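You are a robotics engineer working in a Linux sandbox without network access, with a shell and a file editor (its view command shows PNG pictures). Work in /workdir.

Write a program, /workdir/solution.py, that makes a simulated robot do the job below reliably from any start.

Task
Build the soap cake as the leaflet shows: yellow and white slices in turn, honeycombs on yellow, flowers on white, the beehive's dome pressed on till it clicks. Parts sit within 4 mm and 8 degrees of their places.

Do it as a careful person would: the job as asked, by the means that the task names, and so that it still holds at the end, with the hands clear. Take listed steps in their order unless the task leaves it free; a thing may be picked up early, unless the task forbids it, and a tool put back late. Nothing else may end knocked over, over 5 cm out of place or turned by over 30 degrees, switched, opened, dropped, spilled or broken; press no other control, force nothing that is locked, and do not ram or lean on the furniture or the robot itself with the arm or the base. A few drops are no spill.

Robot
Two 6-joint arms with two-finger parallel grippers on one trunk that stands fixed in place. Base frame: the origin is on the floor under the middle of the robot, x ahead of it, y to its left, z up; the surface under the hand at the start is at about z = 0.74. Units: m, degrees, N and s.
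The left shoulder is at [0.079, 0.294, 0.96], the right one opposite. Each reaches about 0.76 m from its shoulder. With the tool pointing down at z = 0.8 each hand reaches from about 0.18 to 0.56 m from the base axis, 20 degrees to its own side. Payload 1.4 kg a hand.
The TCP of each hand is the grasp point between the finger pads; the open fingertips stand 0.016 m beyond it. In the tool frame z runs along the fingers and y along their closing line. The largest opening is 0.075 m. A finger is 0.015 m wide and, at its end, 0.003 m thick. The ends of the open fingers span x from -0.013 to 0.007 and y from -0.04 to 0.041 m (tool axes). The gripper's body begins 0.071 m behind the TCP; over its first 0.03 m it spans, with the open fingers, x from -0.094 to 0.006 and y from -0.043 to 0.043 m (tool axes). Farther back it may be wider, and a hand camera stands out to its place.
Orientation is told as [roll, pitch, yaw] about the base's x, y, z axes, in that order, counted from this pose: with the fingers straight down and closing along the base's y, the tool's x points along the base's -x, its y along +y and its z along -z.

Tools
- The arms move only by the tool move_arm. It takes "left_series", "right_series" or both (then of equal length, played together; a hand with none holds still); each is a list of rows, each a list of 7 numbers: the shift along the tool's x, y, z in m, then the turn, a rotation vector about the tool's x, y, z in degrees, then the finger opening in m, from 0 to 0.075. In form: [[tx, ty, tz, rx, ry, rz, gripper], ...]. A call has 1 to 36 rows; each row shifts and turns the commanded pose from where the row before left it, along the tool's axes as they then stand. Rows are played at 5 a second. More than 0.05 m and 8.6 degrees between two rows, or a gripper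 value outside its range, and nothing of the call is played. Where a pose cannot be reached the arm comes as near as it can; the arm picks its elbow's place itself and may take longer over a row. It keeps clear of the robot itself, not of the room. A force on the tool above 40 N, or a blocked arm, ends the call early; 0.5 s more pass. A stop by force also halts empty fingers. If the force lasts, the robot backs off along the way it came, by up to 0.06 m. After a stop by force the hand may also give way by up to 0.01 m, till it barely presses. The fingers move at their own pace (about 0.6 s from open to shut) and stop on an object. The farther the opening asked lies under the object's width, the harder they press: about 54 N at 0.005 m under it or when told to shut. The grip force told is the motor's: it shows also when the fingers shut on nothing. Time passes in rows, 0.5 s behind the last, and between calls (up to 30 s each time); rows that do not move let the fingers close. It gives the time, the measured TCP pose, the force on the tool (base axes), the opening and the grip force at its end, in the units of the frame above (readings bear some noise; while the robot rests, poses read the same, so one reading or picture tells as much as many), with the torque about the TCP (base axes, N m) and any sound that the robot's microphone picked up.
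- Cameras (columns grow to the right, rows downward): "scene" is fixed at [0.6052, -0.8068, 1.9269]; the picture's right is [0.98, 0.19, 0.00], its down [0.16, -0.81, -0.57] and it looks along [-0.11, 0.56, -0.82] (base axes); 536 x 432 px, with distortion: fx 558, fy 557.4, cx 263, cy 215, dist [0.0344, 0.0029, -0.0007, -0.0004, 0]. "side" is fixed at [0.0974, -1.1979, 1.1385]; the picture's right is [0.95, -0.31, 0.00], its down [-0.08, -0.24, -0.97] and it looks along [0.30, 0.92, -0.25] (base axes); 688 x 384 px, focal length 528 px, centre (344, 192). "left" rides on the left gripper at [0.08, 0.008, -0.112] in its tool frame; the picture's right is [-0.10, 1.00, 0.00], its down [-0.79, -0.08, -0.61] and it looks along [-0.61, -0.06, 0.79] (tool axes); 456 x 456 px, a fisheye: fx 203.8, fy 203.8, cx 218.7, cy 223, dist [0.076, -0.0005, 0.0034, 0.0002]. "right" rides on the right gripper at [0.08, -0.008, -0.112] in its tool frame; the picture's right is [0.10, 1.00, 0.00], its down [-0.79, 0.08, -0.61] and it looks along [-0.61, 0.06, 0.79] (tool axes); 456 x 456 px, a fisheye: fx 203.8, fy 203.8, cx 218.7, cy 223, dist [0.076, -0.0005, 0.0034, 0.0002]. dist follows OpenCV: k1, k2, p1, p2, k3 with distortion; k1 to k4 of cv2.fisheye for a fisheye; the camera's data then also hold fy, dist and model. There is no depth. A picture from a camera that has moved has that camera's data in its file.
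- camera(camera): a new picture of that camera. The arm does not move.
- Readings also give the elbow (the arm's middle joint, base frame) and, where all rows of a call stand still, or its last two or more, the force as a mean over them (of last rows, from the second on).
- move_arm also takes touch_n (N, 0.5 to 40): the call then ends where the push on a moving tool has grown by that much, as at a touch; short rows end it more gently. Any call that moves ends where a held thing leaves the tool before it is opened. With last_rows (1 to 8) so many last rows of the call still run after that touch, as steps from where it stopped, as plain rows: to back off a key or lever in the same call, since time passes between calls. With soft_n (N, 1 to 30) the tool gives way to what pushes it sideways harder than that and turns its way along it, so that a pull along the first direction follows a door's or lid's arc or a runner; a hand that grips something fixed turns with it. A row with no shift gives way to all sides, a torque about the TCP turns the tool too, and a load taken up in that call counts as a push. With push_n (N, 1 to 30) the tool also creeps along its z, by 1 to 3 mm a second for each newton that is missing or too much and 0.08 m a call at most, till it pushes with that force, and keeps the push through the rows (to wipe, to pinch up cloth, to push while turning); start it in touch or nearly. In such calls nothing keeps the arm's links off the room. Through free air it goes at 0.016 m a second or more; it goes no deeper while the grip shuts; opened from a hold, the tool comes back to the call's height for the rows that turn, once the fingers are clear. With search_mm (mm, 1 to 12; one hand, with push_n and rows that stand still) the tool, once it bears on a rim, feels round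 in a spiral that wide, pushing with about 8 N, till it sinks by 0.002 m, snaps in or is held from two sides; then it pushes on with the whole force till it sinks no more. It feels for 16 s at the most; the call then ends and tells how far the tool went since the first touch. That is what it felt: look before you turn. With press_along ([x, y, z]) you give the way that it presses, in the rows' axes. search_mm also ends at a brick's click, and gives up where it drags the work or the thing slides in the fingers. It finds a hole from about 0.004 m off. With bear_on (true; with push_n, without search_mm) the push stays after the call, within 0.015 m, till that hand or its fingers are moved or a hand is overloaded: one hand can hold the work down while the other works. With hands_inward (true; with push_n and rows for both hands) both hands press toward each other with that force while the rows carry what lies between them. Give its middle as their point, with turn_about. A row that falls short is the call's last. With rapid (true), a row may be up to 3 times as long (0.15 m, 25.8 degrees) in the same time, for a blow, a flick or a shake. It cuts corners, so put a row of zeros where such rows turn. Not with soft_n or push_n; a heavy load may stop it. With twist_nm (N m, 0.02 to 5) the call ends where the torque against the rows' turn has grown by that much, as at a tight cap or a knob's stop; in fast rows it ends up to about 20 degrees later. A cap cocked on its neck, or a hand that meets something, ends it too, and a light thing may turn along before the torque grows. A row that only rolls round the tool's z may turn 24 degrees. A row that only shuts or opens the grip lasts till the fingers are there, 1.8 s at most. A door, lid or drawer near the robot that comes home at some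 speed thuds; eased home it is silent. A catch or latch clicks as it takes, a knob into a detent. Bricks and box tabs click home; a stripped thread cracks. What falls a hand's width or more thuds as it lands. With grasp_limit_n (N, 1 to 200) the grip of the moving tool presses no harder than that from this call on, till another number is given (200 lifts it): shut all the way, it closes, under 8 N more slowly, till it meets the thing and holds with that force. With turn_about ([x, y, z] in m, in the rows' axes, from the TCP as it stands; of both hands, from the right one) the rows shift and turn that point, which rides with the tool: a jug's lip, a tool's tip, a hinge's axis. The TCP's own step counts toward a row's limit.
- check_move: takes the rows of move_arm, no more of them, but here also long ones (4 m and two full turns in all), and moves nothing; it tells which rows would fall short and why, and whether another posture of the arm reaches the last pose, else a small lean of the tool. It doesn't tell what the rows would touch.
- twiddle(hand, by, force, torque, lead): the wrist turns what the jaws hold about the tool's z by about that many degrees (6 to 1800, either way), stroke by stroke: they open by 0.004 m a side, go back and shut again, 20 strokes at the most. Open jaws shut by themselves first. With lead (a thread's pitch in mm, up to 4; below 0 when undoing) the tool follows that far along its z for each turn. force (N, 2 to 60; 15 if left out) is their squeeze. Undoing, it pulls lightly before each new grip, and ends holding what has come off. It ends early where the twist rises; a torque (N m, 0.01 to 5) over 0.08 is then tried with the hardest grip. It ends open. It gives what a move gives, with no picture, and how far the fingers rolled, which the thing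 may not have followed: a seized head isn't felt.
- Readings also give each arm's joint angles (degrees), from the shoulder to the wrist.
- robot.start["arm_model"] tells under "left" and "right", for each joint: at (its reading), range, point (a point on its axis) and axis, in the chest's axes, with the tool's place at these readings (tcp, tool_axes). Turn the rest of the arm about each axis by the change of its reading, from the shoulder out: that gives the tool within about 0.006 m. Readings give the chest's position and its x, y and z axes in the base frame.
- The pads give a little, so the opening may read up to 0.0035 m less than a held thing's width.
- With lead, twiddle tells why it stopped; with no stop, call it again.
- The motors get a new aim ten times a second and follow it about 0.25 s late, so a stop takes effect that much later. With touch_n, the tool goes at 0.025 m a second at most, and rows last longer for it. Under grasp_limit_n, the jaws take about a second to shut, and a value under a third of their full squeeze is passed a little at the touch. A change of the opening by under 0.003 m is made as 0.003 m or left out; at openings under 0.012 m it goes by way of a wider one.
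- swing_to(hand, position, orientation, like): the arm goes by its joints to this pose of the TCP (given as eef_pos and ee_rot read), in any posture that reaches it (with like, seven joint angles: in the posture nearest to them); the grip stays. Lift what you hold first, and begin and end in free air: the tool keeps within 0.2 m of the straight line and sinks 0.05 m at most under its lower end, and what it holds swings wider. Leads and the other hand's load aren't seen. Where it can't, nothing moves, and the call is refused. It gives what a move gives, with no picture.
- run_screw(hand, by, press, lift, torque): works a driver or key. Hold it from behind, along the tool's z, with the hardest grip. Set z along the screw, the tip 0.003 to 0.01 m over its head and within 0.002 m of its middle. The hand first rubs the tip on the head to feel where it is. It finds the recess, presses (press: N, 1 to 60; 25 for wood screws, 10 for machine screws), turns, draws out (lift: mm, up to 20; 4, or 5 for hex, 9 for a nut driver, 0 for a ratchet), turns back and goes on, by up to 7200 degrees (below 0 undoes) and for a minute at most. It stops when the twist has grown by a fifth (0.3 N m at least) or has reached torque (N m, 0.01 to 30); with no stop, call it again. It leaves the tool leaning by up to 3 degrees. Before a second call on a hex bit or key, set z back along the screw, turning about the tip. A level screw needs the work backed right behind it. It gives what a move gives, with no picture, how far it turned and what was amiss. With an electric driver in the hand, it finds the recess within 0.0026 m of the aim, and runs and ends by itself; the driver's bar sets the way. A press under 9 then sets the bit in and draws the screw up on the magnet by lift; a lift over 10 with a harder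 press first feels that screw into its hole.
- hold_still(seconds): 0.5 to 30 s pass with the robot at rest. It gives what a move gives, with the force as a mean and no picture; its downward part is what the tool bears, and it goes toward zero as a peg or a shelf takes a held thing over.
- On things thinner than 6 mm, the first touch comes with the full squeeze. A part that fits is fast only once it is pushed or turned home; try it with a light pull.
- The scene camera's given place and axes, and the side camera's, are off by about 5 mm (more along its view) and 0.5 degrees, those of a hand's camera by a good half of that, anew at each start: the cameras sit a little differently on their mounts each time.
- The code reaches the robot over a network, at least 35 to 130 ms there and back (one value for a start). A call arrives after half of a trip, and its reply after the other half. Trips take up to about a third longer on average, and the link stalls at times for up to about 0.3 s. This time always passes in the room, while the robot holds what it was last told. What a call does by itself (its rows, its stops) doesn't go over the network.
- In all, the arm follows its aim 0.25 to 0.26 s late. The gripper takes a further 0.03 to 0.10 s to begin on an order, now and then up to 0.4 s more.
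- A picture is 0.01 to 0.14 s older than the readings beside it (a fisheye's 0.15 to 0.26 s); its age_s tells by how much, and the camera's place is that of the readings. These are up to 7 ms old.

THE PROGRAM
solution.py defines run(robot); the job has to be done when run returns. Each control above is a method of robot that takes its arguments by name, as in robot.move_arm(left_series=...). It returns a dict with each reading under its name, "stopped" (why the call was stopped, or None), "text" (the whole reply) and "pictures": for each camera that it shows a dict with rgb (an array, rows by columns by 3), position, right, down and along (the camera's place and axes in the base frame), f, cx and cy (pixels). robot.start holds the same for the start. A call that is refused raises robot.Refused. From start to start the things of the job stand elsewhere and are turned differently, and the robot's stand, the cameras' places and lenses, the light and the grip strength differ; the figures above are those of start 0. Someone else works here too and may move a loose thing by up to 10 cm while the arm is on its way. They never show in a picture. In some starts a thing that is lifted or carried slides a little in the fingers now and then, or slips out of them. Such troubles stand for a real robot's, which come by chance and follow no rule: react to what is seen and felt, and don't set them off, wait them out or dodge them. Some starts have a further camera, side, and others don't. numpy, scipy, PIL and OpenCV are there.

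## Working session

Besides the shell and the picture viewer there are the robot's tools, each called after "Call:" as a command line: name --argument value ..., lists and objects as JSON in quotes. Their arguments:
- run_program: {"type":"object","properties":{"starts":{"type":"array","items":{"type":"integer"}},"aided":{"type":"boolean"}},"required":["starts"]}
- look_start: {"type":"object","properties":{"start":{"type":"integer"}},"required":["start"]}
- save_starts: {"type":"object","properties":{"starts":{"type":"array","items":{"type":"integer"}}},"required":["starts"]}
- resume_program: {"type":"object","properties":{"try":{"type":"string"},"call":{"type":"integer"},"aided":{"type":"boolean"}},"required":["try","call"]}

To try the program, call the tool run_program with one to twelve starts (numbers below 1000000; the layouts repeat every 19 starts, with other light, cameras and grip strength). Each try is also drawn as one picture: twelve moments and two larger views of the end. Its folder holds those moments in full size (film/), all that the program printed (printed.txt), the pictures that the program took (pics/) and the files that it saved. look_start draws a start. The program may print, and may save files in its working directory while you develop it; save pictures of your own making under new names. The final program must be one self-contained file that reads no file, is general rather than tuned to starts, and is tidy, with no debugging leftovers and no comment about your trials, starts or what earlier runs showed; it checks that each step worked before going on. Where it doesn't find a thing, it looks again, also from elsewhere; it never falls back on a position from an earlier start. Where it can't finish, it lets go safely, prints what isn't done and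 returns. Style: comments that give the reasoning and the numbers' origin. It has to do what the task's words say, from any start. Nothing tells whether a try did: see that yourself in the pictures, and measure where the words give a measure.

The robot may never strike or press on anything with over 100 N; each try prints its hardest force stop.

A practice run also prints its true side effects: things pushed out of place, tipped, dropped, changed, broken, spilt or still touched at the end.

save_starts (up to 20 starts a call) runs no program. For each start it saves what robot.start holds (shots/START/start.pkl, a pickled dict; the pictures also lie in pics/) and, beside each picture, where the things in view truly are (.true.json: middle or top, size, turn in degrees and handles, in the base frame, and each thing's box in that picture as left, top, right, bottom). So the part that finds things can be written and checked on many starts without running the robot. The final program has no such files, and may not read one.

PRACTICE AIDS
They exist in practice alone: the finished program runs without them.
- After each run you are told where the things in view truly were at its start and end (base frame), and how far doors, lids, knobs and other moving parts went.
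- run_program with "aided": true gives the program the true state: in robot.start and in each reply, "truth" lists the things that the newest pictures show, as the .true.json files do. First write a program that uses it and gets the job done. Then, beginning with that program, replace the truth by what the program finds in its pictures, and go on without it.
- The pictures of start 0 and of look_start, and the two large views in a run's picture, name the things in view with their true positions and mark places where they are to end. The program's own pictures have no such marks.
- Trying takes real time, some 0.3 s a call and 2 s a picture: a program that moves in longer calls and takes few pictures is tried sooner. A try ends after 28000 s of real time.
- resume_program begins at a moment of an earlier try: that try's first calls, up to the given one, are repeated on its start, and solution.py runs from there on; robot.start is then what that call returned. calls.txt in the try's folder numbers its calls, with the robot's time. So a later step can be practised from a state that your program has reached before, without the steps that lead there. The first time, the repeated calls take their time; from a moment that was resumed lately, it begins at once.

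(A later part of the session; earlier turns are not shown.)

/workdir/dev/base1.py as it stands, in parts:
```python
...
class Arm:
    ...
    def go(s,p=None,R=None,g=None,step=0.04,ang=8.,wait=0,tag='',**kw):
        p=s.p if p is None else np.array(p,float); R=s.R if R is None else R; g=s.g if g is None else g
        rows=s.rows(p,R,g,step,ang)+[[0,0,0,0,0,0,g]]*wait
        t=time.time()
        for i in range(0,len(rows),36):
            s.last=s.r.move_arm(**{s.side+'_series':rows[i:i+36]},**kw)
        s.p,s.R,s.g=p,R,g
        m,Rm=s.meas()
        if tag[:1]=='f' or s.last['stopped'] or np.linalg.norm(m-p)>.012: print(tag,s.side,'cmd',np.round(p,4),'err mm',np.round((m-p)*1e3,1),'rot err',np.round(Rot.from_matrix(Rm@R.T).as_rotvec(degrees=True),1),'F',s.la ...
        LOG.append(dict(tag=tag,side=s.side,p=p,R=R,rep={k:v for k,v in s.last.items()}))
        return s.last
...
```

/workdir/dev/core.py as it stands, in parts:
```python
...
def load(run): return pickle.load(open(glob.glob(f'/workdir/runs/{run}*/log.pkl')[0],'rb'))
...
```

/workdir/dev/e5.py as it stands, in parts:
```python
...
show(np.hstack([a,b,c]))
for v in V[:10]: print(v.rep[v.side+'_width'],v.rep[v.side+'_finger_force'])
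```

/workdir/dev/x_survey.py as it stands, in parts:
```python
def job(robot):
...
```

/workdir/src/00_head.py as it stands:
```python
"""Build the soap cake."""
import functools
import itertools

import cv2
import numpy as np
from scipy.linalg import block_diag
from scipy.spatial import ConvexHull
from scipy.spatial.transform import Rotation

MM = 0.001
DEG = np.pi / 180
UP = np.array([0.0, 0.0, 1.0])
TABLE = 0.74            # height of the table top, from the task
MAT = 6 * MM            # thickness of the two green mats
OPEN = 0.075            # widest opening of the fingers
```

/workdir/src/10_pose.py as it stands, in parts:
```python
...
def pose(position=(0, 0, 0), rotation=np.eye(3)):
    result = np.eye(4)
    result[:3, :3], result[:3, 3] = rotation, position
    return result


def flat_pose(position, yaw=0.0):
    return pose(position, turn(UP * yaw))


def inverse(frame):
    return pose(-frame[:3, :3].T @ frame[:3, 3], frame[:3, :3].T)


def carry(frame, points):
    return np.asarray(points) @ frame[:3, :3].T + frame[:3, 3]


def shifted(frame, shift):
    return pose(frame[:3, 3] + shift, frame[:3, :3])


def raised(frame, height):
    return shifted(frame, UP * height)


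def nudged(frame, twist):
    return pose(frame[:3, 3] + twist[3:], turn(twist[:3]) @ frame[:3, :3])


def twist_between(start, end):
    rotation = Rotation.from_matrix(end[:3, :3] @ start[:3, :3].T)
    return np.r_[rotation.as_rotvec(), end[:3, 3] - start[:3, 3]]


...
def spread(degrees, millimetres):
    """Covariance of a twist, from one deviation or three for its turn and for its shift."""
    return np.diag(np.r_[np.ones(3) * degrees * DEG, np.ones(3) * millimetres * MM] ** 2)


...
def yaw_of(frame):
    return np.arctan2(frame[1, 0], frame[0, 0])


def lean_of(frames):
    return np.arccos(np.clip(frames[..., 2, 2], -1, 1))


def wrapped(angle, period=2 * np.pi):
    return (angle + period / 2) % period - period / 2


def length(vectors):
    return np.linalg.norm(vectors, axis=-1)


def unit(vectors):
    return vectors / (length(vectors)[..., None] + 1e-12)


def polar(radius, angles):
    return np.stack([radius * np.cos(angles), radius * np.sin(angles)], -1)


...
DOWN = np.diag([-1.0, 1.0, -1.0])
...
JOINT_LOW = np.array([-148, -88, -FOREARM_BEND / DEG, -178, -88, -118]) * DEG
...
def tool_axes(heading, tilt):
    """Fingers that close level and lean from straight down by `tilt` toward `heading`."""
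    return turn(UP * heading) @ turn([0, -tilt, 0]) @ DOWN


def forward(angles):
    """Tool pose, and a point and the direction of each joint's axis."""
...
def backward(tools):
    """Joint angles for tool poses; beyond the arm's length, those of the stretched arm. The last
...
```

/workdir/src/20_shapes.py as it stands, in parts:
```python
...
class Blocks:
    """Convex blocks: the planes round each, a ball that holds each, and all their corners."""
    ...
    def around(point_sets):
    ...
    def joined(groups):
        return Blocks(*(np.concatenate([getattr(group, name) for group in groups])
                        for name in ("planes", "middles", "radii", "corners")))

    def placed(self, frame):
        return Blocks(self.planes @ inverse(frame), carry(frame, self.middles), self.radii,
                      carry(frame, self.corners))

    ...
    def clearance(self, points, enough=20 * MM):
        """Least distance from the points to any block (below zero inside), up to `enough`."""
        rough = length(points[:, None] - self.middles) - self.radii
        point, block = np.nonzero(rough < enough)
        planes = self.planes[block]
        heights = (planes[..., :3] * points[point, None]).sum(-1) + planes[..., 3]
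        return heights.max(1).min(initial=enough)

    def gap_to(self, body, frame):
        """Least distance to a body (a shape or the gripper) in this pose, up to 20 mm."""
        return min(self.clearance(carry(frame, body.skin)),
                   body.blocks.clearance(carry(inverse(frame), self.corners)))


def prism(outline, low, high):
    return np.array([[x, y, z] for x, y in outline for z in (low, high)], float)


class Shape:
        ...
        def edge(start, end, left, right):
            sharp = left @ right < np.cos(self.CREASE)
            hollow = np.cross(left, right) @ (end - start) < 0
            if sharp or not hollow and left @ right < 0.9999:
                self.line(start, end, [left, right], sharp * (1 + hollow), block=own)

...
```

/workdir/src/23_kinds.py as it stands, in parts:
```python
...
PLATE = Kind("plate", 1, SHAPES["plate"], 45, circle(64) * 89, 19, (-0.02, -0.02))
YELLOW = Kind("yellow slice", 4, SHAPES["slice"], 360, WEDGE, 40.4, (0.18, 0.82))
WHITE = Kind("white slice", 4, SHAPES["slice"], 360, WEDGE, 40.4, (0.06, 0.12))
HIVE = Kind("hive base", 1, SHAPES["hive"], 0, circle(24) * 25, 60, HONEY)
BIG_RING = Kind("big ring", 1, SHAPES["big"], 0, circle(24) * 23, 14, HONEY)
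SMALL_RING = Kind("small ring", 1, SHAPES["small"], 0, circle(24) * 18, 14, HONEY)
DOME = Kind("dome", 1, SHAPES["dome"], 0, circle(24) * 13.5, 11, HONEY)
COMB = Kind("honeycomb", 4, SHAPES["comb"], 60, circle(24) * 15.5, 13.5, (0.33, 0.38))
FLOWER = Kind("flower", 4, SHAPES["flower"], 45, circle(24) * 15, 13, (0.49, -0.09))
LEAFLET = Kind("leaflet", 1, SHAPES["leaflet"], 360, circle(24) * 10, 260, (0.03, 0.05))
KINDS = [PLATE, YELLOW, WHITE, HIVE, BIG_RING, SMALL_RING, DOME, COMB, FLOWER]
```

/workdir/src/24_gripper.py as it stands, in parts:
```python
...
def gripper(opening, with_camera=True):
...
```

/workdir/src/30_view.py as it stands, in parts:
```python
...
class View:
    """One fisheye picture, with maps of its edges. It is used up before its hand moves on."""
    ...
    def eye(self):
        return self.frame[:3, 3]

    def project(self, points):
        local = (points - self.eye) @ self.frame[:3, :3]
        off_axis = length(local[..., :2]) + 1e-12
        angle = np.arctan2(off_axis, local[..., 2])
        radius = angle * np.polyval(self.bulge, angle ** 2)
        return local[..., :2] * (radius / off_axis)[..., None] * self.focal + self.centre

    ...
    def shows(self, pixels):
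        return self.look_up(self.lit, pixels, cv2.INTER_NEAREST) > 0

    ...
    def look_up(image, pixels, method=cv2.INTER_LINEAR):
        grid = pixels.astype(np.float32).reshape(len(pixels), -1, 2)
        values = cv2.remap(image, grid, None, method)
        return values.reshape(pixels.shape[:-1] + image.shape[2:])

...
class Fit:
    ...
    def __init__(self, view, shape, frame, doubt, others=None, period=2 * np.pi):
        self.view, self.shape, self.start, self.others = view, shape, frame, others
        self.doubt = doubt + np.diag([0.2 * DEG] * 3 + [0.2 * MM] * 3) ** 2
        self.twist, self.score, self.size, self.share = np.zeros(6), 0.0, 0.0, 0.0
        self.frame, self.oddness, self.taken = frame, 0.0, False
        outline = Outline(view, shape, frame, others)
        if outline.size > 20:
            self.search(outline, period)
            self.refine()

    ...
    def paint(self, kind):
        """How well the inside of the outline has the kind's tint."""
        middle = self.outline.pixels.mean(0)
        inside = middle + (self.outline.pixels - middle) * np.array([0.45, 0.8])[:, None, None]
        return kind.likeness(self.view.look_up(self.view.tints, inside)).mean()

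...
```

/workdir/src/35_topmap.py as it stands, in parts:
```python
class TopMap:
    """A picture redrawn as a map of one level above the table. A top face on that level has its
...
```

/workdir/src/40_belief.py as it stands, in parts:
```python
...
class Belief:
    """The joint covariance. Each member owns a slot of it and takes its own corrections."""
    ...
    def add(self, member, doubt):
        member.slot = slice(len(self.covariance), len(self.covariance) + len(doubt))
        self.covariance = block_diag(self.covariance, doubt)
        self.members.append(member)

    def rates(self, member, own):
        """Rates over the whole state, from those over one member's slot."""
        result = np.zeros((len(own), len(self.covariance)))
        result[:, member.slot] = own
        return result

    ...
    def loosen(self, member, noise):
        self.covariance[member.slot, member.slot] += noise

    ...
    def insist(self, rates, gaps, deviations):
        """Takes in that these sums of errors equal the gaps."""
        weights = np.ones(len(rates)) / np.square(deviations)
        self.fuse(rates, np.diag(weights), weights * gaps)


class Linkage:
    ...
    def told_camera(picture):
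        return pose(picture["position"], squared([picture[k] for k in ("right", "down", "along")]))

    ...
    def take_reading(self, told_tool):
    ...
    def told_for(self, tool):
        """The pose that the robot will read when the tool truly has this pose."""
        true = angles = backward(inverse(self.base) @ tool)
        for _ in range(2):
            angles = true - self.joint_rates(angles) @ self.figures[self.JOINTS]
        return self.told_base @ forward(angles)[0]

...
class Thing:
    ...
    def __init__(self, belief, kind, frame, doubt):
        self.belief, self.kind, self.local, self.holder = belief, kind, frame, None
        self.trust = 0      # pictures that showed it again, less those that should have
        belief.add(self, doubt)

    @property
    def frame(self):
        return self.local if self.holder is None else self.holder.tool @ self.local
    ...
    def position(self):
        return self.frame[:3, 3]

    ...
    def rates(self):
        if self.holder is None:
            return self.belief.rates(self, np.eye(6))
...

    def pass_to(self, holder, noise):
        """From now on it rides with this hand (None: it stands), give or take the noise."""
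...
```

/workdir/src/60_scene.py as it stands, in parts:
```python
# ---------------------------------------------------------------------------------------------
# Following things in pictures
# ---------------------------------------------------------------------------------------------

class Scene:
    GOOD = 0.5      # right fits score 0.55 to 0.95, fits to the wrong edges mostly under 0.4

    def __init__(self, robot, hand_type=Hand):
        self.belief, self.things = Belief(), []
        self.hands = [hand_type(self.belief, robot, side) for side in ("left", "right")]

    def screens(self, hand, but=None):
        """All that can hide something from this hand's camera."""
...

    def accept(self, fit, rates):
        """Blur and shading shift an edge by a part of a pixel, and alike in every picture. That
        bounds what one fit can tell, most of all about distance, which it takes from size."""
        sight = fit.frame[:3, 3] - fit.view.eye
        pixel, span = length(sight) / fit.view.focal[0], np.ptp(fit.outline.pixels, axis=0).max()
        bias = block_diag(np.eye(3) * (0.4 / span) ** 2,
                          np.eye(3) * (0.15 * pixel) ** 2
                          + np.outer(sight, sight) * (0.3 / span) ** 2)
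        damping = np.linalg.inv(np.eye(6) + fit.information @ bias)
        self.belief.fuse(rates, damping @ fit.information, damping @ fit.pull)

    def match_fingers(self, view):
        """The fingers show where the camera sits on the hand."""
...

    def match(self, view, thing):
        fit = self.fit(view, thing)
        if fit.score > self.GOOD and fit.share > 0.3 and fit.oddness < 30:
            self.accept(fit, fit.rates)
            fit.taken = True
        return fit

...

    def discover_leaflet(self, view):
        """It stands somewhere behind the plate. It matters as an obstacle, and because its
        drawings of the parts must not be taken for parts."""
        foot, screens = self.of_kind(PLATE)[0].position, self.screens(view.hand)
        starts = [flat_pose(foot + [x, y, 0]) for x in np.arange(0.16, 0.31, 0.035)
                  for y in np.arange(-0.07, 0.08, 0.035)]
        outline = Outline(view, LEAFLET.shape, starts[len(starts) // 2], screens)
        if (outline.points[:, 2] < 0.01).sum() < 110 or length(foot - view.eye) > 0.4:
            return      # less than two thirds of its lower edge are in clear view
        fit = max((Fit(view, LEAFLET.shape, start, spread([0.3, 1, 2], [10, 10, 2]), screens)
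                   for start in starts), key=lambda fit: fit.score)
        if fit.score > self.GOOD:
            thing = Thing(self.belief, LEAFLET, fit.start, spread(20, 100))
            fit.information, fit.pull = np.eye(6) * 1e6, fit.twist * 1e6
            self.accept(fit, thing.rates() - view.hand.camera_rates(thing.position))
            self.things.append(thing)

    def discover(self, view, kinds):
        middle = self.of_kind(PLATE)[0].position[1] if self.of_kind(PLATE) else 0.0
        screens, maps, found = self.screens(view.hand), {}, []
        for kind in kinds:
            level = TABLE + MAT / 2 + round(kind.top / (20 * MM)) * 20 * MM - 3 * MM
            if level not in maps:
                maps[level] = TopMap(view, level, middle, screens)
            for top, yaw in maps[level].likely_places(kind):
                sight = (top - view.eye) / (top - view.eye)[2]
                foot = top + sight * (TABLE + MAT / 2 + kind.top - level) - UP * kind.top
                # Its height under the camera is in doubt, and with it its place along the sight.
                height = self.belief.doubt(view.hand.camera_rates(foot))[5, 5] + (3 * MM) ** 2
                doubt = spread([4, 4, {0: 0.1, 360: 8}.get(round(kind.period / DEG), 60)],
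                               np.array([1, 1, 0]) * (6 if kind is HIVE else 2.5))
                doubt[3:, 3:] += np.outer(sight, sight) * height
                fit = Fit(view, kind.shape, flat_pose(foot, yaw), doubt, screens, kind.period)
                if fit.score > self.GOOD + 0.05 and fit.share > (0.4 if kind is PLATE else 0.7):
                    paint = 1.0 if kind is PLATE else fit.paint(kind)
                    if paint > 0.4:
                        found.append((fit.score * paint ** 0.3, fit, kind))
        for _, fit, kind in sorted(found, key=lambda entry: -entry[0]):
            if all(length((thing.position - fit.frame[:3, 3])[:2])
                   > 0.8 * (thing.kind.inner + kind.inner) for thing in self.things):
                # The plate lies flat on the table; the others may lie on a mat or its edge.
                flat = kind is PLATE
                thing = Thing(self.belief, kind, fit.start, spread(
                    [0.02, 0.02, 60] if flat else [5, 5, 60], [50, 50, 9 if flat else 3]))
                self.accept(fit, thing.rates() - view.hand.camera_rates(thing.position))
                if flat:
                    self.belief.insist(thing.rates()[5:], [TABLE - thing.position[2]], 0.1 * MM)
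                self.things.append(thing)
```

View /workdir/v/a.png

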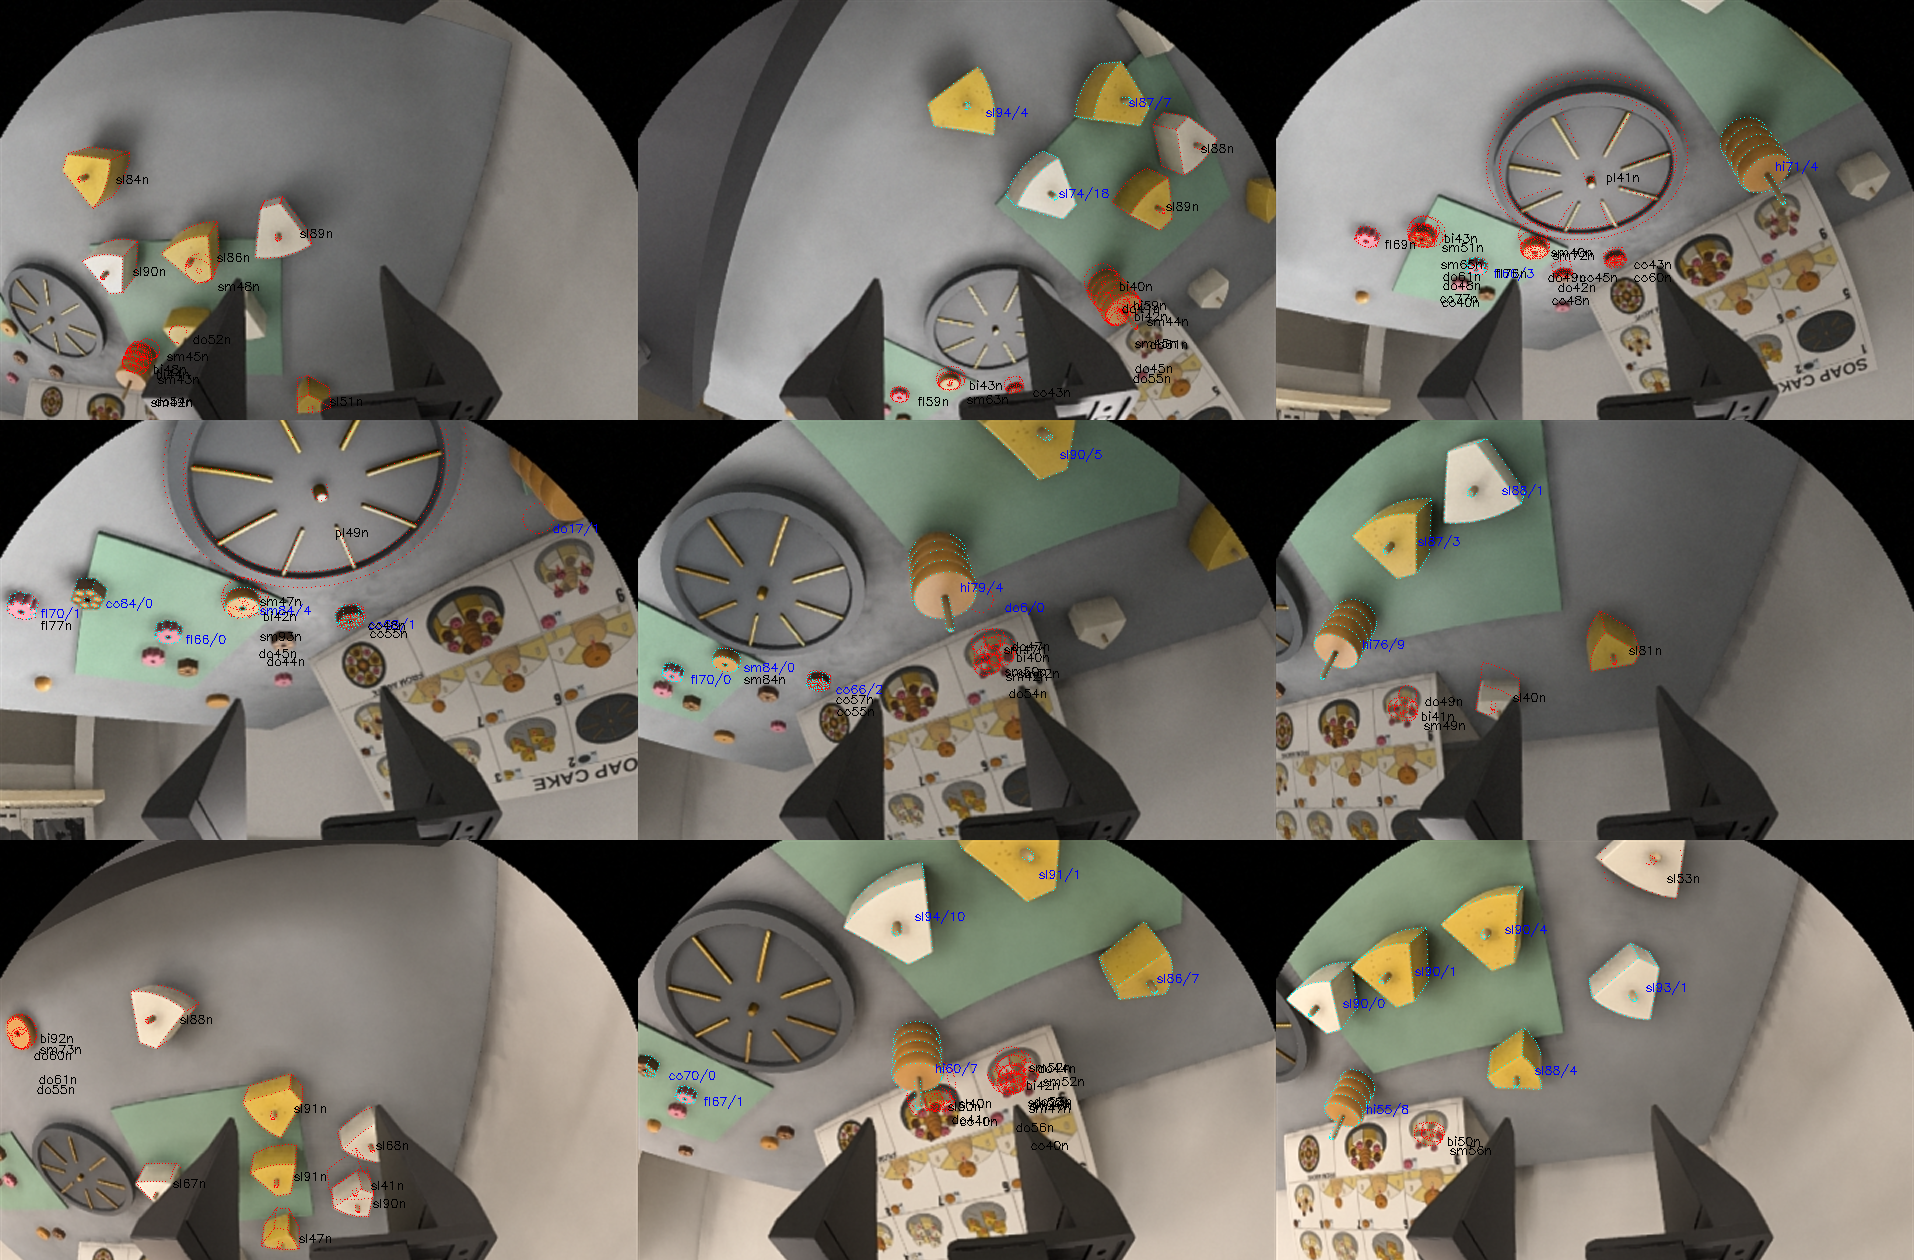

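```bash
cd /workdir && cat > src/50_hand.py <<'E'
# ---------------------------------------------------------------------------------------------
# Moving one hand. All poses here are true ones; the linkage turns them into commands.
# ---------------------------------------------------------------------------------------------

class Setback(Exception):
    """A step did not work out."""


def eased(count):
    """Shares of a way, one for each row, that start and end softly."""
    return (1 - np.cos(np.pi * np.arange(1, count + 1) / count)) / 2


def straight(start, end, pace=30 * MM):
    """Poses along a straight line, at most `pace` and 7 degrees apart."""
    twist = twist_between(start, end)
    rows = max(length(twist[3:]) / pace, length(twist[:3]) / (7 * DEG))
    return [nudged(start, twist * share) for share in eased(int(rows * np.pi / 2) + 1)]


class Hand(Linkage):
    def __init__(self, belief, robot, side):
        super().__init__(belief, robot.start, side)
        self.robot, self.sign = robot, 1 if side == "left" else -1
        self.opening, self.load = OPEN, None
        self.command, self.lead = None, np.zeros(6)
        self.grey = np.zeros(2, np.float32)     # the tint that its camera gives to the table
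        self.take_reply(robot.start)

    def take_reply(self, reply):
        rotation = Rotation.from_euler("xyz", reply[self.side + "_ee_rot"], degrees=True)
        self.take_reading(pose(reply[self.side + "_eef_pos"], rotation.as_matrix() @ DOWN))
        self.width, self.reply = reply[self.side + "_width"], reply

    def restart(self):
        """Rows count from the last command, which isn't told; a swing on the spot sets it."""
        self.command, self.lead = self.told_for(self.tool), np.zeros(6)
        rotation = Rotation.from_matrix(self.command[:3, :3] @ DOWN)
        self.take_reply(self.robot.swing_to(
            hand=self.side, position=self.command[:3, 3].tolist(),
            orientation=rotation.as_euler("xyz", degrees=True).tolist(),
            like=self.reply[self.side + "_joint angles"]))

    def play(self, commands, rest=2, **options):
        """One row for each command. The joints need two more rows to come to rest."""
        rows = []
        for goal in commands:
            last = self.command
            twist = twist_between(last, goal)
            count = int(max(length(twist[3:]) / (49 * MM), length(twist[:3]) / (8.5 * DEG))) + 1
            for part in range(count):
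                command = nudged(last, twist * (part + 1) / count)
                step = twist_between(np.eye(4), inverse(self.command) @ command)
                rows.append([*step[3:].tolist(), *(step[:3] / DEG).tolist(), self.opening])
                self.command = command
        rows += [[0, 0, 0, 0, 0, 0, self.opening]] * rest
        for first in range(0, len(rows), 36):
            self.take_reply(self.robot.move_arm(**{self.side + "_series": rows[first:first + 36]},
                                                **options))
            if self.reply["stopped"]:
                reason = self.reply["stopped"]
                self.restart()
                raise Setback(f"the {self.side} arm stopped: {reason}")

    def follow(self, way):
        self.lead = np.zeros(6)
        self.play([self.told_for(tool) for tool in way])

    def miss(self, target):
        """What is missing to a tool pose, told where the load stands or else at the fingers."""
        point = np.eye(4) if self.load is None else self.load.local
        return twist_between(self.tool @ point, target @ point)

    def settle(self, target, within, tries=4, pace=15 * MM):
        """The soft joints stop short, so the command leads by most of what was missing before.
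        Tells whether the hand came within that distance of the target (twice that in height)."""
        for _ in range(tries):
            self.play(straight(self.command, nudged(self.told_for(target), self.lead), pace))
            miss = self.miss(target)
            if length(miss[3:] * [1, 1, 0.5]) < within and length(miss[:3]) < 1.5 * DEG:
                return True
            self.lead += 0.8 * np.clip(twist_between(self.tool, target), -SHORT, SHORT)
        return False

    def set_fingers(self, opening):
        self.opening = opening
        self.play([], rest=4)

    def swing(self, start, end):
        """Poses from start to end by the joints, which is always in reach, on an even slope."""
        first, last = (backward(inverse(self.base) @ tool) for tool in (start, end))
        twists = [twist_between(*(forward(first + (last - first) * (share + ahead))[0]
                                  for ahead in (0, 0.1))) for share in (0, 0.45, 0.9)]
        rows = 10 * max(max(length(twist[3:]) / (42 * MM), length(twist[:3]) / (7.5 * DEG))
                        for twist in twists)
        way = []
        for share in eased(int(rows * np.pi / 2) + 1):
            tool = self.base @ forward(first + (last - first) * share)[0]
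            level = raised(tool, start[2, 3] + (end - start)[2, 3] * share - tool[2, 3])
            way.append(self.within_reach(level))
        return way

    def within_reach(self, tool):
        """The pose, drawn toward the shoulder as far as the elbow needs it."""
        inward = unit((self.base - tool)[:3, 3] * [1, 1, 0])
        while backward(inverse(self.base) @ tool)[2] - self.figures[2] < JOINT_LOW[2] + 13 * DEG:
            tool = shifted(tool, inward * 2 * MM)
        return tool

    def azimuth(self, point):
        return np.arctan2(*(point - self.base[:3, 3])[1::-1])

    def drawn_in(self, azimuth):
        """A pose high over the near part of the table."""
        return self.base @ pose([*polar(0.27, azimuth), 0.02], tool_axes(azimuth, 0))

    def photograph(self):
        picture = self.robot.camera(camera=self.side)["pictures"][self.side]
        self.take_reading(self.told_camera(picture) @ inverse(self.told_mount))
        return View(picture, self)


SHORT = np.r_[[2 * DEG] * 3, [6 * MM] * 3]      # the most by which free joints stop short


E
python - <<'E'
p='/workdir/src/60_scene.py';s=open(p).read()
a=s.index('class Scene:');b=s.index('    def accept(')
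s=s[:a]+'''def box(x_range, y_range, top):
    return prism(list(itertools.product(x_range, y_range)), 0.6, top)


class Scene:
    GOOD = 0.5      # right fits score 0.55 to 0.95, fits to the wrong edges mostly under 0.4
    SHOVE = spread(6, 4)    # how far a thing may get by sliding in the fingers or by a touch

    def __init__(self, robot):
        self.belief, self.things, self.mats = Belief(), [], np.zeros((0, 3))
        self.hands = [Hand(self.belief, robot, side) for side in ("left", "right")]

    def of_kind(self, kind):
        return [thing for thing in self.things if thing.kind is kind]

    @property
    def middle(self):
        """The table and all that is on it are laid out about the plate."""
        return self.of_kind(PLATE)[0].position[1] if self.of_kind(PLATE) else 0.0

    def solids(self, but):
        return [thing.kind.shape.blocks.placed(thing.frame)
                for thing in self.things if thing is not but]

    def screens(self, hand, but=None):
        """All that can hide something from this hand's camera."""
        return Blocks.joined(self.solids(but) + [
            gripper(round(other.width / MM), other is not hand).blocks.placed(other.tool)
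            for other in self.hands])

    def obstacles(self, but=None):
        """The things, the table, the robot's stand and the two walls (measured in pictures)."""
        return Blocks.joined(self.solids(but) + [Blocks.around([
            box((0, 1), (-1, 1), TABLE - MM), box((-0.2, 0.16), (-0.6, 0.6), 0.895),
            box((0.91, 1), (-1, 1), 1.5), box((0, 1), (self.middle + 0.64, 1), 1.5)])])

'''+s[b:]
a=s.index('    def match(self');b=s.index('    def discover_leaflet(')
s=s[:a]+'''    def follow(self, view, thing):
        """Corrects the belief by a thing's outline; if that isn't there, looks a little around."""
        fit = self.fit(view, thing)
        if fit.share < 0.3:
            return
        if thing.holder or fit.score < 0.6 or fit.oddness > 20:
            wide = self.fit(view, thing, self.SHOVE)
            if wide.share > 0.4 and wide.score > max(fit.score + 0.07, 0.6):
                self.belief.loosen(thing, self.SHOVE)
                fit = wide
        if fit.score > self.GOOD and fit.oddness < 30:
            self.accept(fit, fit.rates)
            thing.trust, thing.seen = min(thing.trust + 1, 4), view
        elif fit.share > 0.6:
            thing.trust -= 5 if fit.score < 0.3 and fit.paint(thing.kind) < 0.15 else 1

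    def study(self, view):
        """Follows the known things in a picture, and looks for those that are lacking."""
        if view.hand.load is None:
            self.match_fingers(view)
        for thing in sorted(self.things, key=lambda thing: (thing.kind is not PLATE, -thing.trust,
                                                            length(thing.position - view.eye))):
            if length(thing.position - view.eye) < 0.42 and thing.kind is not LEAFLET:
                self.follow(view, thing)
        self.things = [thing for thing in self.things if thing.trust >= 0 or thing.holder]
        if not self.of_kind(PLATE):
            self.discover(view, [PLATE])
        if self.of_kind(PLATE) and not self.of_kind(LEAFLET):
            self.discover_leaflet(view)
        if self.of_kind(LEAFLET) and self.lacking():
            self.discover(view, self.lacking())
            self.note_mats(view)

    def lacking(self):
        return [kind for kind in PARTS
                if sum(thing.trust > 0 for thing in self.of_kind(kind)) < kind.count]

    def note_mats(self, view):
        """Green places under the camera. A part is not put down across a mat's edge."""
        grid = np.mgrid[-0.2:0.2:0.01, -0.2:0.2:0.01, 0:1].reshape(3, -1).T
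        grid += [*view.eye[:2].round(2), TABLE + MAT]
        pixels = view.project(grid)
        green = view.shows(pixels) & (view.look_up(view.tints, pixels)[:, 0] < -0.15)
        self.mats = np.unique(np.vstack([self.mats, grid[green]]).round(3), axis=0)

'''+s[b:]
s=s.replace('''        middle = self.of_kind(PLATE)[0].position[1] if self.of_kind(PLATE) else 0.0
''','').replace("TopMap(view, level, middle, screens)","TopMap(view, level, self.middle, screens)")
s=s.replace("(6 if kind is HIVE else 2.5)","(6 if kind in (PLATE, HIVE) else 2.5)")
s=s.replace('''                    self.belief.insist(thing.rates()[5:], [TABLE - thing.position[2]], 0.1 * MM)
''','''                    self.belief.insist(thing.rates()[5:], [TABLE - thing.position[2]], 0.1 * MM)
                    thing.local = flat_pose(thing.position,
                                            wrapped(yaw_of(thing.frame), kind.period))
''')
open(p,'w').write(s)
p='/workdir/src/40_belief.py';s=open(p).read()
s=s.replace('''        belief.add(self, doubt)

    @property
    def frame''','''        self.seen = None    # the last view that showed it
        belief.add(self, doubt)

    @property
    def frame''')
open(p,'w').write(s)
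p='/workdir/src/23_kinds.py';s=open(p).read()
s=s.replace("KINDS = [PLATE, YELLOW, WHITE, HIVE, BIG_RING, SMALL_RING, DOME, COMB, FLOWER]","PARTS = [YELLOW, WHITE, HIVE, BIG_RING, SMALL_RING, DOME, COMB, FLOWER]     # the leaflet's order")
open(p,'w').write(s)
p='/workdir/src/30_view.py';s=open(p).read()
s=s.replace("self.frame, self.oddness, self.taken = frame, 0.0, False","self.frame, self.oddness = frame, 0.0")
open(p,'w').write(s)
p='/workdir/dev/core.py';s=open(p).read()
s+="KINDS=[PLATE]+PARTS\n"
open(p,'w').write(s)
E
cat > src/70_plan.py <<'E'
# ---------------------------------------------------------------------------------------------
# Planning: which hand takes a part how, where it is put down in between, and on which way
# ---------------------------------------------------------------------------------------------

class Seat:
    """A place for a part: a pose on another seat's part, or with no base on the table. The part
    starts to engage `entry` mm above it, and is clear of its neighbours `clear` mm above it."""

    def __init__(self, kind, base, local, entry=0.0, clear=0.0):
        self.kind, self.base, self.local, self.part = kind, base, local, None
        self.entry, self.clear = entry * MM, max(entry, clear) * MM

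    @property
    def frame(self):
        return self.local if self.base is None else self.base.part.frame @ self.local

    def spins(self):
        """Turns about its axis after which the part sits just as well."""
        step = 30 * DEG if self.base is None else self.kind.period or 15 * DEG
        return [flat_pose((0, 0, 0), yaw) for yaw in np.arange(0, 6.28, step)]

    def misfit(self, thing):
        """How far off a thing is, as a share of the 4 mm and 8 degrees that the task allows."""
        off = inverse(self.frame) @ thing.frame
        yaw = wrapped(yaw_of(off), self.kind.period) if self.kind.period else 0.0
        return max(length(off[:3, 3]) / (4 * MM), np.hypot(yaw, lean_of(off)) / (8 * DEG))


def free_spots(scene, kind, count=8):
    """Bare places on the table that both hands reach with ease."""
    grid = np.mgrid[0.24:0.5:0.02, -0.3:0.3:0.02, TABLE:1].reshape(3, -1).T
    reach = np.max([length((grid - hand.base[:3, 3])[:, :2]) for hand in scene.hands], 0)
    radius = length(kind.shape.points[:, :2]).max()
    solids, spots = Blocks.joined(scene.solids(None)), []
    for spot in grid[np.argsort(reach - 0.5 * grid[:, 0])]:
        if (len(spots) < count and all(length(spot - other) > 0.039 for other in spots)
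                and length(scene.mats - spot).min(initial=1) > radius + 15 * MM
                and solids.clearance(spot[None] + 0.012 * UP, 0.1) > radius + 22 * MM):
            spots.append(spot)
    return [Seat(kind, None, flat_pose(spot)) for spot in spots]


def spare(width, at_pick):
    """Opening that leaves room for errors: 6 mm a side to take a part, 4 mm to leave it."""
    return min(max(width + (12 if at_pick else 8) * MM, 18 * MM), OPEN)


class Plan:
    """The cheapest way of a thing to one of the seats, in up to three carries. A carry needs one
    hold that works at both its ends. Collisions are slow to test, so only the best way is tested,
    till one is found that stands. Gives its cost, and hand, hold and end of its first carry."""
    CARRY = 4.0     # cost of a carry; 1 is about 35 degrees of tilt or a joint 12 degrees from its stop

    def __init__(self, scene, thing, seats):
        self.obstacles, self.thing = scene.obstacles(thing), thing
        self.ends = [(seat, spin) for seat in seats + free_spots(scene, thing.kind)
                     for spin in seat.spins()]
        self.frames = np.array([thing.frame] + [seat.frame @ spin for seat, spin in self.ends])
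        self.final = np.array([False] + [seat in seats for seat, _ in self.ends])
        self.options = list(itertools.product(scene.hands, HOLDS[thing.kind]))
        self.costs = np.hstack([self.posture_costs(hand, HOLDS[thing.kind]) for hand in scene.hands])
        if thing.holder:
            self.options.append((thing.holder, thing.holder.hold))
            self.costs = np.hstack([self.costs,
                                    self.posture_costs(thing.holder, [thing.holder.hold])])
            self.costs[0, :-1], self.costs[0, -1] = np.inf, 0
        tested = {(0, len(self.options) - 1)} if thing.holder else set()
        while True:
            self.cost, way = self.cheapest()
            untested = [step for step in way if step not in tested]
            if not untested:
                break
            tested.add(untested[0])
            self.costs[untested[0]] += self.crowding(*untested[0])
        if way:
            self.hand, self.hold = self.options[way[0][1]]
            self.seat, self.spin = self.ends[way[1][0] - 1]

    def posture_costs(self, hand, holds):
        tools = self.frames[:, None] @ np.array([hold.tool for hold in holds])
        slack = hand.slack(tools) / DEG
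        tilt = (np.pi - lean_of(tools)) / DEG
        # A tilted hand's camera sees flatly, and so judges badly how far out a peg is.
        costs = ((tilt / 35) ** 2 + self.final[:, None] * (tilt / 26) ** 4
                 + np.maximum(24 - slack, 0) / 12 + [hold.cost for hold in holds])
        return np.where(slack > 1, costs, np.inf)

    def cheapest(self):
        to_go = np.where(self.final, 0, np.inf)
        for _ in range(3):
            onward = self.costs[1:] + to_go[1:, None]
            totals = self.costs + onward.min(0) + self.CARRY
            to_go = np.where(self.final, 0, totals.min(1))
        way, place = [], 0
        while to_go[0] < np.inf and not self.final[place]:
            option = totals[place].argmin()
            way.append((place, option))
            place = onward[:, option].argmin() + 1
            way.append((place, option))
        return to_go[0], way

    def crowding(self, place, option):
        """No hold that touches anything; a cost for one that comes within 8 mm of a neighbour."""
        hold, frame = self.options[option][1], self.frames[place]
        body = gripper(round(spare(hold.width, not self.final[place]) / MM))
        if self.obstacles.gap_to(body, frame @ hold.tool) < 1.5 * MM:
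            return np.inf
        gap = self.obstacles.gap_to(body, raised(frame @ hold.tool, 5 * MM))
        return max(8 - gap / MM, 0) ** 2 / 8


def route(scene, hand, goal):
    """Poses that take a hand straight up, across at the lowest free height, and straight down."""
    obstacles, start = scene.obstacles(hand.load), hand.tool
    body = gripper(round(max(hand.width, hand.opening) / MM))

    def free(way, room):
        return all(obstacles.gap_to(body, tool) > room and (
            hand.load is None or obstacles.gap_to(hand.load.kind.shape, tool @ hand.load.local) > room)
                   for one, other in zip(way, way[1:]) for tool in straight(one, other, 40 * MM))

    inner = [hand.drawn_in(hand.azimuth(tool[:3, 3])) for tool in (start, goal)]
    for room, stops in itertools.product((14 * MM, 5 * MM), ([], inner[:1], inner[1:], inner)):
        for height in np.arange(min(start[2, 3], goal[2, 3]), 1.0, 15 * MM):
            tops = [hand.within_reach(raised(tool, max(height - tool[2, 3], 0)))
                    for tool in (start, *stops, goal)]
            across = [tool for ends in zip(tops, tops[1:]) for tool in hand.swing(*ends)]
            if free(tops[:1] + across, room):
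                return straight(start, tops[0]) + across + straight(tops[-1], goal)
    raise Setback("there is no free way")


E
cat > src/80_job.py <<'E'
# ---------------------------------------------------------------------------------------------
# The job
# ---------------------------------------------------------------------------------------------

class Builder:
    def __init__(self, robot):
        self.robot, self.scene = robot, Scene(robot)
        self.belief, self.hands, self.active = self.scene.belief, self.scene.hands, None
        self.plate = Seat(PLATE, None, np.eye(4))
        # Heights and radii are the parts' own. Yellow lies on the plate's axes, as in the leaflet.
        slices = [Seat((YELLOW, WHITE)[sector % 2], self.plate,
                       flat_pose([*polar(61.3 * MM, sector * 45 * DEG), 10 * MM], sector * 45 * DEG),
                       9, 41) for sector in range(8)]
        hive = Seat(HIVE, self.plate, pose(UP * 10 * MM), 14.3, 41)
        self.seats = slices + [hive] + [
            Seat(kind, hive, pose(UP * height * MM), 96.2 - height)
            for kind, height in ((BIG_RING, 59.9), (SMALL_RING, 73.7), (DOME, 87.5))] + [
            Seat(COMB if seat.kind is YELLOW else FLOWER, seat, pose(UP * 40.35 * MM), 14)
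            for seat in slices]

    # Moving and looking

    def travel(self, hand, goal):
        """One hand works at a time; the other waits high up on its own side."""
        if self.active not in (None, hand):
            self.park(self.active)
        self.active = hand
        hand.follow(route(self.scene, hand, goal))

    def park(self, hand):
        hand.follow(route(self.scene, hand, hand.drawn_in(hand.sign * 20 * DEG)))

    def look(self, hand):
        view = hand.photograph()
        self.scene.study(view)
        return view

    def look_at(self, x, y, distance=0.19, hands=None):
        """Looks at a place on the table as steeply as a hand can, from over the tallest part."""
        point, obstacles, choices = np.array([x, y, TABLE]), self.scene.obstacles(), []
        for hand, tilt in itertools.product(hands or self.hands, range(-10, 46, 5)):
            axes = tool_axes(hand.azimuth(point), tilt * DEG)
            tool = pose(point - axes @ [0.03, 0, distance], axes)
            tool[2, 3] = max(tool[2, 3], TABLE + 0.14)
            if hand.slack(tool) > 5 * DEG and obstacles.gap_to(gripper(75), tool) > 18 * MM:
                choices.append((abs(tilt - 5) + 12 * (hand is not self.active), hand, tool))
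        if choices:
            _, hand, tool = min(choices, key=lambda choice: choice[0])
            hand.opening = OPEN
            self.travel(hand, tool)
            return self.look(hand)

    def find_plate(self):
        """The plate and the leaflet behind it; each hand's camera gets to see the plate."""
        for x, y in itertools.product((0.46, 0.4, 0.52), (0.06, -0.1, 0.22)):
            if not self.scene.of_kind(PLATE):
                self.look_at(x, y)
        for ahead, aside in itertools.product((0.0, 0.05, -0.05), (0, 0.07, -0.07)):
            for hand in sorted(self.hands, key=lambda hand: hand is not self.active):
                for plate in self.scene.of_kind(PLATE):
                    self.look_at(*plate.position[:2] + [ahead, aside + 0.05 * hand.sign],
                                 hands=[hand])
            if self.scene.of_kind(LEAFLET) and self.scene.of_kind(PLATE):
                self.plate.part = self.scene.of_kind(PLATE)[0]
                return
        raise Setback("the plate or the leaflet is not to be seen")

    def find_parts(self):
        """Looks over the table in rows, more densely each time, till every part is found twice."""
        for xs, ys in (((0.28, 0.47, 0.66), (0.46, 0.25, 0.0, -0.25, -0.46)),
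                       ((0.37, 0.56, 0.74), (-0.55, -0.35, -0.13, 0.13, 0.35, 0.55))):
            for row, y in enumerate(ys):
                for x in xs[::-1 if row % 2 else 1]:
                    if self.scene.lacking():
                        self.look_at(x, self.scene.middle + y)
            for thing in self.scene.things:
                if thing.trust == 0 and thing.kind in self.scene.lacking():
                    self.look_at(*thing.position[:2], 0.15)

    # Carrying one part

    def fetch(self, thing, hand, hold):
        depth = thing.kind.shape.height - hold.floor
        hand.opening = spare(hold.width, True)
        planned = thing.frame
        self.travel(hand, raised(planned @ hold.tool, depth + 30 * MM))
        for height, within in ((depth + 5 * MM, 1.5 * MM), (0, 1.0 * MM)):
            view = self.look(hand)
            moved = twist_between(planned, thing.frame)
            if thing.seen is not view:
                thing.trust -= 1
                raise Setback(f"the {thing.kind.name} is not seen where it was")
            if length(moved[3:]) > 6 * MM or length(moved[:3]) > 12 * DEG:
                raise Setback(f"the {thing.kind.name} lies otherwise than planned")
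            hand.settle(raised(thing.frame @ hold.tool, height), within, 3)
        hand.set_fingers(0.0)
        if not max(hold.width - 5 * MM, MM) < hand.width < hold.width + 3 * MM:
            raise Setback(f"the fingers shut to {hand.width / MM:.1f} mm on the {thing.kind.name}")
        # The fingers push it to their middle and square to their faces.
        thing.pass_to(hand, spread([2, 1.5, 3], [0.6, 2, 0.6]))
        hand.load, hand.hold = thing, copy.copy(hold)
        hand.follow(straight(hand.tool, hand.within_reach(raised(hand.tool, 30 * MM))))
        self.check_load(hand)

    def check_load(self, hand):
        thing = hand.load
        self.belief.loosen(thing, spread(0.5, 0.3))
        view = self.look(hand)
        if thing.seen is not view:
            raise Setback(f"the {thing.kind.name} is not seen in the hand")
        hand.hold.tool = inverse(thing.local)

    def deliver(self, hand, seat, spin):
        thing = hand.load

        def over(height):
            return raised(seat.frame @ spin @ inverse(thing.local), height)

        self.travel(hand, hand.within_reach(over(seat.clear + 22 * MM)))
        self.check_load(hand)
        if seat.clear > seat.entry:
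            hand.settle(over(seat.clear + 6 * MM), 1.0 * MM)
        for _ in range(3):
            hand.settle(over(seat.entry + 4 * MM), 0.5 * MM)
            self.check_load(hand)
            if length(hand.miss(over(0))[3:5]) < 0.7 * MM:
                break
        for height in np.linspace(seat.entry, 0, int(seat.entry / (15 * MM)) + 2)[1:]:
            hand.settle(over(height + 0.3 * MM), 0.7 * MM, 3, 6 * MM)
            if hand.miss(over(height))[5] < -3 * MM:
                break
        self.check_load(hand)
        if hand.miss(over(0))[5] < -3 * MM and thing.kind is not DOME:
            hand.settle(over(seat.clear + 10 * MM), 2 * MM, 1)
            raise Setback(f"the {thing.kind.name} did not go down")
        if thing.kind is DOME:
            self.press(hand)
        self.release(hand)

    def press(self, hand):
        for _ in range(8):
            hand.play([raised(hand.command, -2.5 * MM)])
            if "click" in hand.reply["text"]:
                break

    def release(self, hand):
        thing, hand.load = hand.load, None
        thing.pass_to(None, spread(2, 1))
        hand.set_fingers(spare(hand.hold.width, False))
        rise = thing.kind.shape.height - hand.hold.floor + 25 * MM
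        hand.play(straight(hand.command, hand.told_for(hand.within_reach(raised(hand.tool, rise)))))
        self.look(hand)

    def is_filled(self, seat):
        if seat.part in self.scene.things and seat.misfit(seat.part) < 1:
            return True
        seat.part = next((thing for thing in self.scene.of_kind(seat.kind)
                          if not thing.holder and seat.misfit(thing) < 0.7), None)
        return seat.part is not None

    def fill(self, kind):
        seats = [seat for seat in self.seats if seat.kind is kind]
        for _ in range(4 + 3 * len(seats)):
            free = [seat for seat in seats if not self.is_filled(seat)]
            if not free:
                return True
            try:
                held = [hand.load for hand in self.hands if hand.load]
                loose = held or [thing for thing in self.scene.of_kind(kind)
                                 if all(thing is not seat.part for seat in seats)]
                if not loose:
                    self.find_parts()
                    continue
                plan = min((Plan(self.scene, thing, free) for thing in loose),
                           key=lambda plan: plan.cost)
                if plan.cost == np.inf:
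                    return False
                if not held:
                    self.fetch(plan.thing, plan.hand, plan.hold)
                    plan = Plan(self.scene, plan.thing, free)
                self.deliver(plan.hand, plan.seat, plan.spin)
            except Setback as setback:
                print(setback)
                self.recover()
        return False

    def recover(self):
        hand = self.active
        if hand.load and hand.width < max(hand.hold.width - 6 * MM, MM):
            self.scene.things.remove(hand.load)
            hand.load = None
        if hand.load is None:
            hand.set_fingers(max(hand.opening, min(hand.width + 12 * MM, OPEN)))
        hand.follow(straight(hand.tool, hand.within_reach(raised(hand.tool, 30 * MM))))

    def build(self):
        for hand in self.hands:
            hand.restart()
            hand.follow(hand.swing(hand.tool, hand.drawn_in(hand.sign * 20 * DEG)))
        self.find_plate()
        self.find_parts()
        for kind in PARTS:
            if not self.fill(kind):
                print("not done:", kind.name)
                break
        self.park(self.active)


def run(robot):
    Builder(robot).build()
E
sed -i 's/^import functools/import copy\nimport functools/' src/00_head.py
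cat > dev/rec.py <<'E'
import pickle as _pk, time as _tm, traceback as _tb
class Recorder:
    def __init__(s,robot): s._r=robot; s.start=robot.start; s.Refused=robot.Refused; s.log=[('start',{},s.slim(robot.start))]
    @staticmethod
    def slim(r):
        r=dict(r);r['pictures']={k:{a:b for a,b in p.items() if a!='rgb'} for k,p in r.get('pictures',{}).items()};return r
    def __getattr__(s,name):
        if name.startswith('_'): raise AttributeError(name)
        def f(**kw):
            r=getattr(s._r,name)(**kw); s.log.append((name,kw,s.slim(r))); return r
        return f
_R=[None];_T=[];_V={}
def _n(): return len(_R[0].log)-1
def _t(*a): _T.append('%d '%_n()+' '.join(str(x) for x in a))
def _f(v,k=1): return '['+' '.join(('%.'+str(k)+'f')%x for x in np.ravel(v))+']'
def _wrap(cls,name,before=None,after=None):
    old=getattr(cls,name)
    def new(s,*a,**k):
        if before: before(s,*a,**k)
        r=old(s,*a,**k)
        if after: after(s,r,*a,**k)
        return r
    setattr(cls,name,new)
def _hd(h,T): 
    return 'head %.0f tilt %.0f slack %.0f'%(wrapped(np.arctan2(-T[0,1],T[1,1])-h.azimuth(T[:3,3]))/DEG,np.arcsin(np.clip(T[2,0],-1,1))/-DEG,h.slack(T)/DEG)
_F=[]
_wrap(Fit,'__init__',after=lambda s,r,*a,**k:_F.append(s))
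_wrap(Scene,'accept',before=lambda s,fit,rates:setattr(fit,'taken',True))
def _studied(s,r,view):
    _V[_n()]=dict(cam=view.frame,side=view.hand.side,tool=view.hand.tool,things=[(t.kind.name,t.frame,t.trust,bool(t.holder),t.seen is view) for t in s.things],
      fits=[(f.outline.pixels.astype(np.float32),f.score,f.share,f.oddness,getattr(f,'taken',False),hasattr(f,'rates'),[k for k in SHAPES if SHAPES[k] is f.shape] or ['fing']) for f in _F if hasattr(f,'outline')]);_F.clear()
    h=view.hand
    if h.load: 
        L=h.load.local@h.hold.tool;_t('   held',h.load.seen is view,'moved',_f(twist_between(inverse(h.hold.tool),h.load.local)/np.r_[[DEG]*3,[MM]*3]))
_wrap(Scene,'study',after=_studied)
def _played(h,r,c,*a,**k):
    if _S: 
        m=h.miss(_S[0]);_t('     miss',_f(m[:3]/DEG),_f(m[3:]/MM),'lead',_f(h.lead[3:]/MM),'F',_f(h.reply[h.side+'_ft_force'],0))
    x=[l for l in h.reply['text'].split('\n') if not l.startswith(('left','right','chest','time'))]
    if x: _t('     text',x)
_S=[]
_wrap(Hand,'play',after=_played)
_wrap(Hand,'settle',before=lambda h,T,*a,**k:(_S.clear(),_S.append(T),_t('   settle z %.1f'%((T[2,3]-TABLE)/MM))),after=lambda *a,**k:_S.clear())
_wrap(Hand,'set_fingers',after=lambda h,r,o:_t('   fingers %.1f -> %.1f, %.0f N'%(o/MM,h.width/MM,h.reply[h.side+'_finger_force'])))
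_wrap(Builder,'fetch',before=lambda b,t,h,hold:_t('FETCH',t.kind.name,_f(t.position/MM,0),'lean %.0f'%(lean_of(t.frame)/DEG),h.side,'w %.0f floor %.0f'%(hold.width/MM,hold.floor/MM),_hd(h,t.frame@hold.tool)))
def _off(seat,t):
    o=inverse(seat.frame)@t.frame;return _f(o[:3,3]/MM)+' yaw %.1f lean %.1f'%(wrapped(yaw_of(o),seat.kind.period or 1e-9)/DEG,lean_of(o)/DEG)
def _deliver(b,h,seat,spin): b._x=h.load;_t(' DELIVER','seat %d'%b.seats.index(seat) if seat.base else 'spot',_f(seat.frame[:3,3]/MM,0),_hd(h,seat.frame@spin@inverse(h.load.local)))
_wrap(Builder,'deliver',before=_deliver,after=lambda b,r,h,seat,spin:_t(' PLACED',_off(seat,b._x),'trust',b._x.trust))
_wrap(Builder,'find_parts',after=lambda b,r:_t('FOUND',' '.join(''.join(str(t.trust) for t in b.scene.of_kind(k)) or '-' for k in [PLATE]+PARTS)))
_wrap(Builder,'recover',before=lambda b,*a:(_S.clear(),_t('SETBACK',__import__('sys').exc_info()[1])))
_B=[];_wrap(Builder,'__init__',after=lambda b,r,robot:_B.append(b))
def run(robot):
    r=_R[0]=Recorder(robot);t=_tm.time();c=_tm.process_time()
    try: job(r)
    except Exception: print(_tb.format_exc()[-900:]);_t('CRASH',_tb.format_exc())
    for s in _B[0].seats:
        if s.part: _t('END',s.kind.name,_off(s,s.part))
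    _pk.dump(r.log,open('log.pkl','wb'));_pk.dump(_V,open('views.pkl','wb'));open('trace.txt','w').write('\n'.join(_T)+'\n')
    print('real %.0f cpu %.0f calls %d seated %d'%(_tm.time()-t,_tm.process_time()-c,len(r.log),sum(s.part is not None for s in _B[0].seats)))
E
cat > dev/x_sv.py <<'E'
PARTS_ALL=PARTS
Builder.fill=lambda b,kind: True
E
touch dev/x_none.py; ./mk.sh x_none.py
```

```text
1640 solution.py
```

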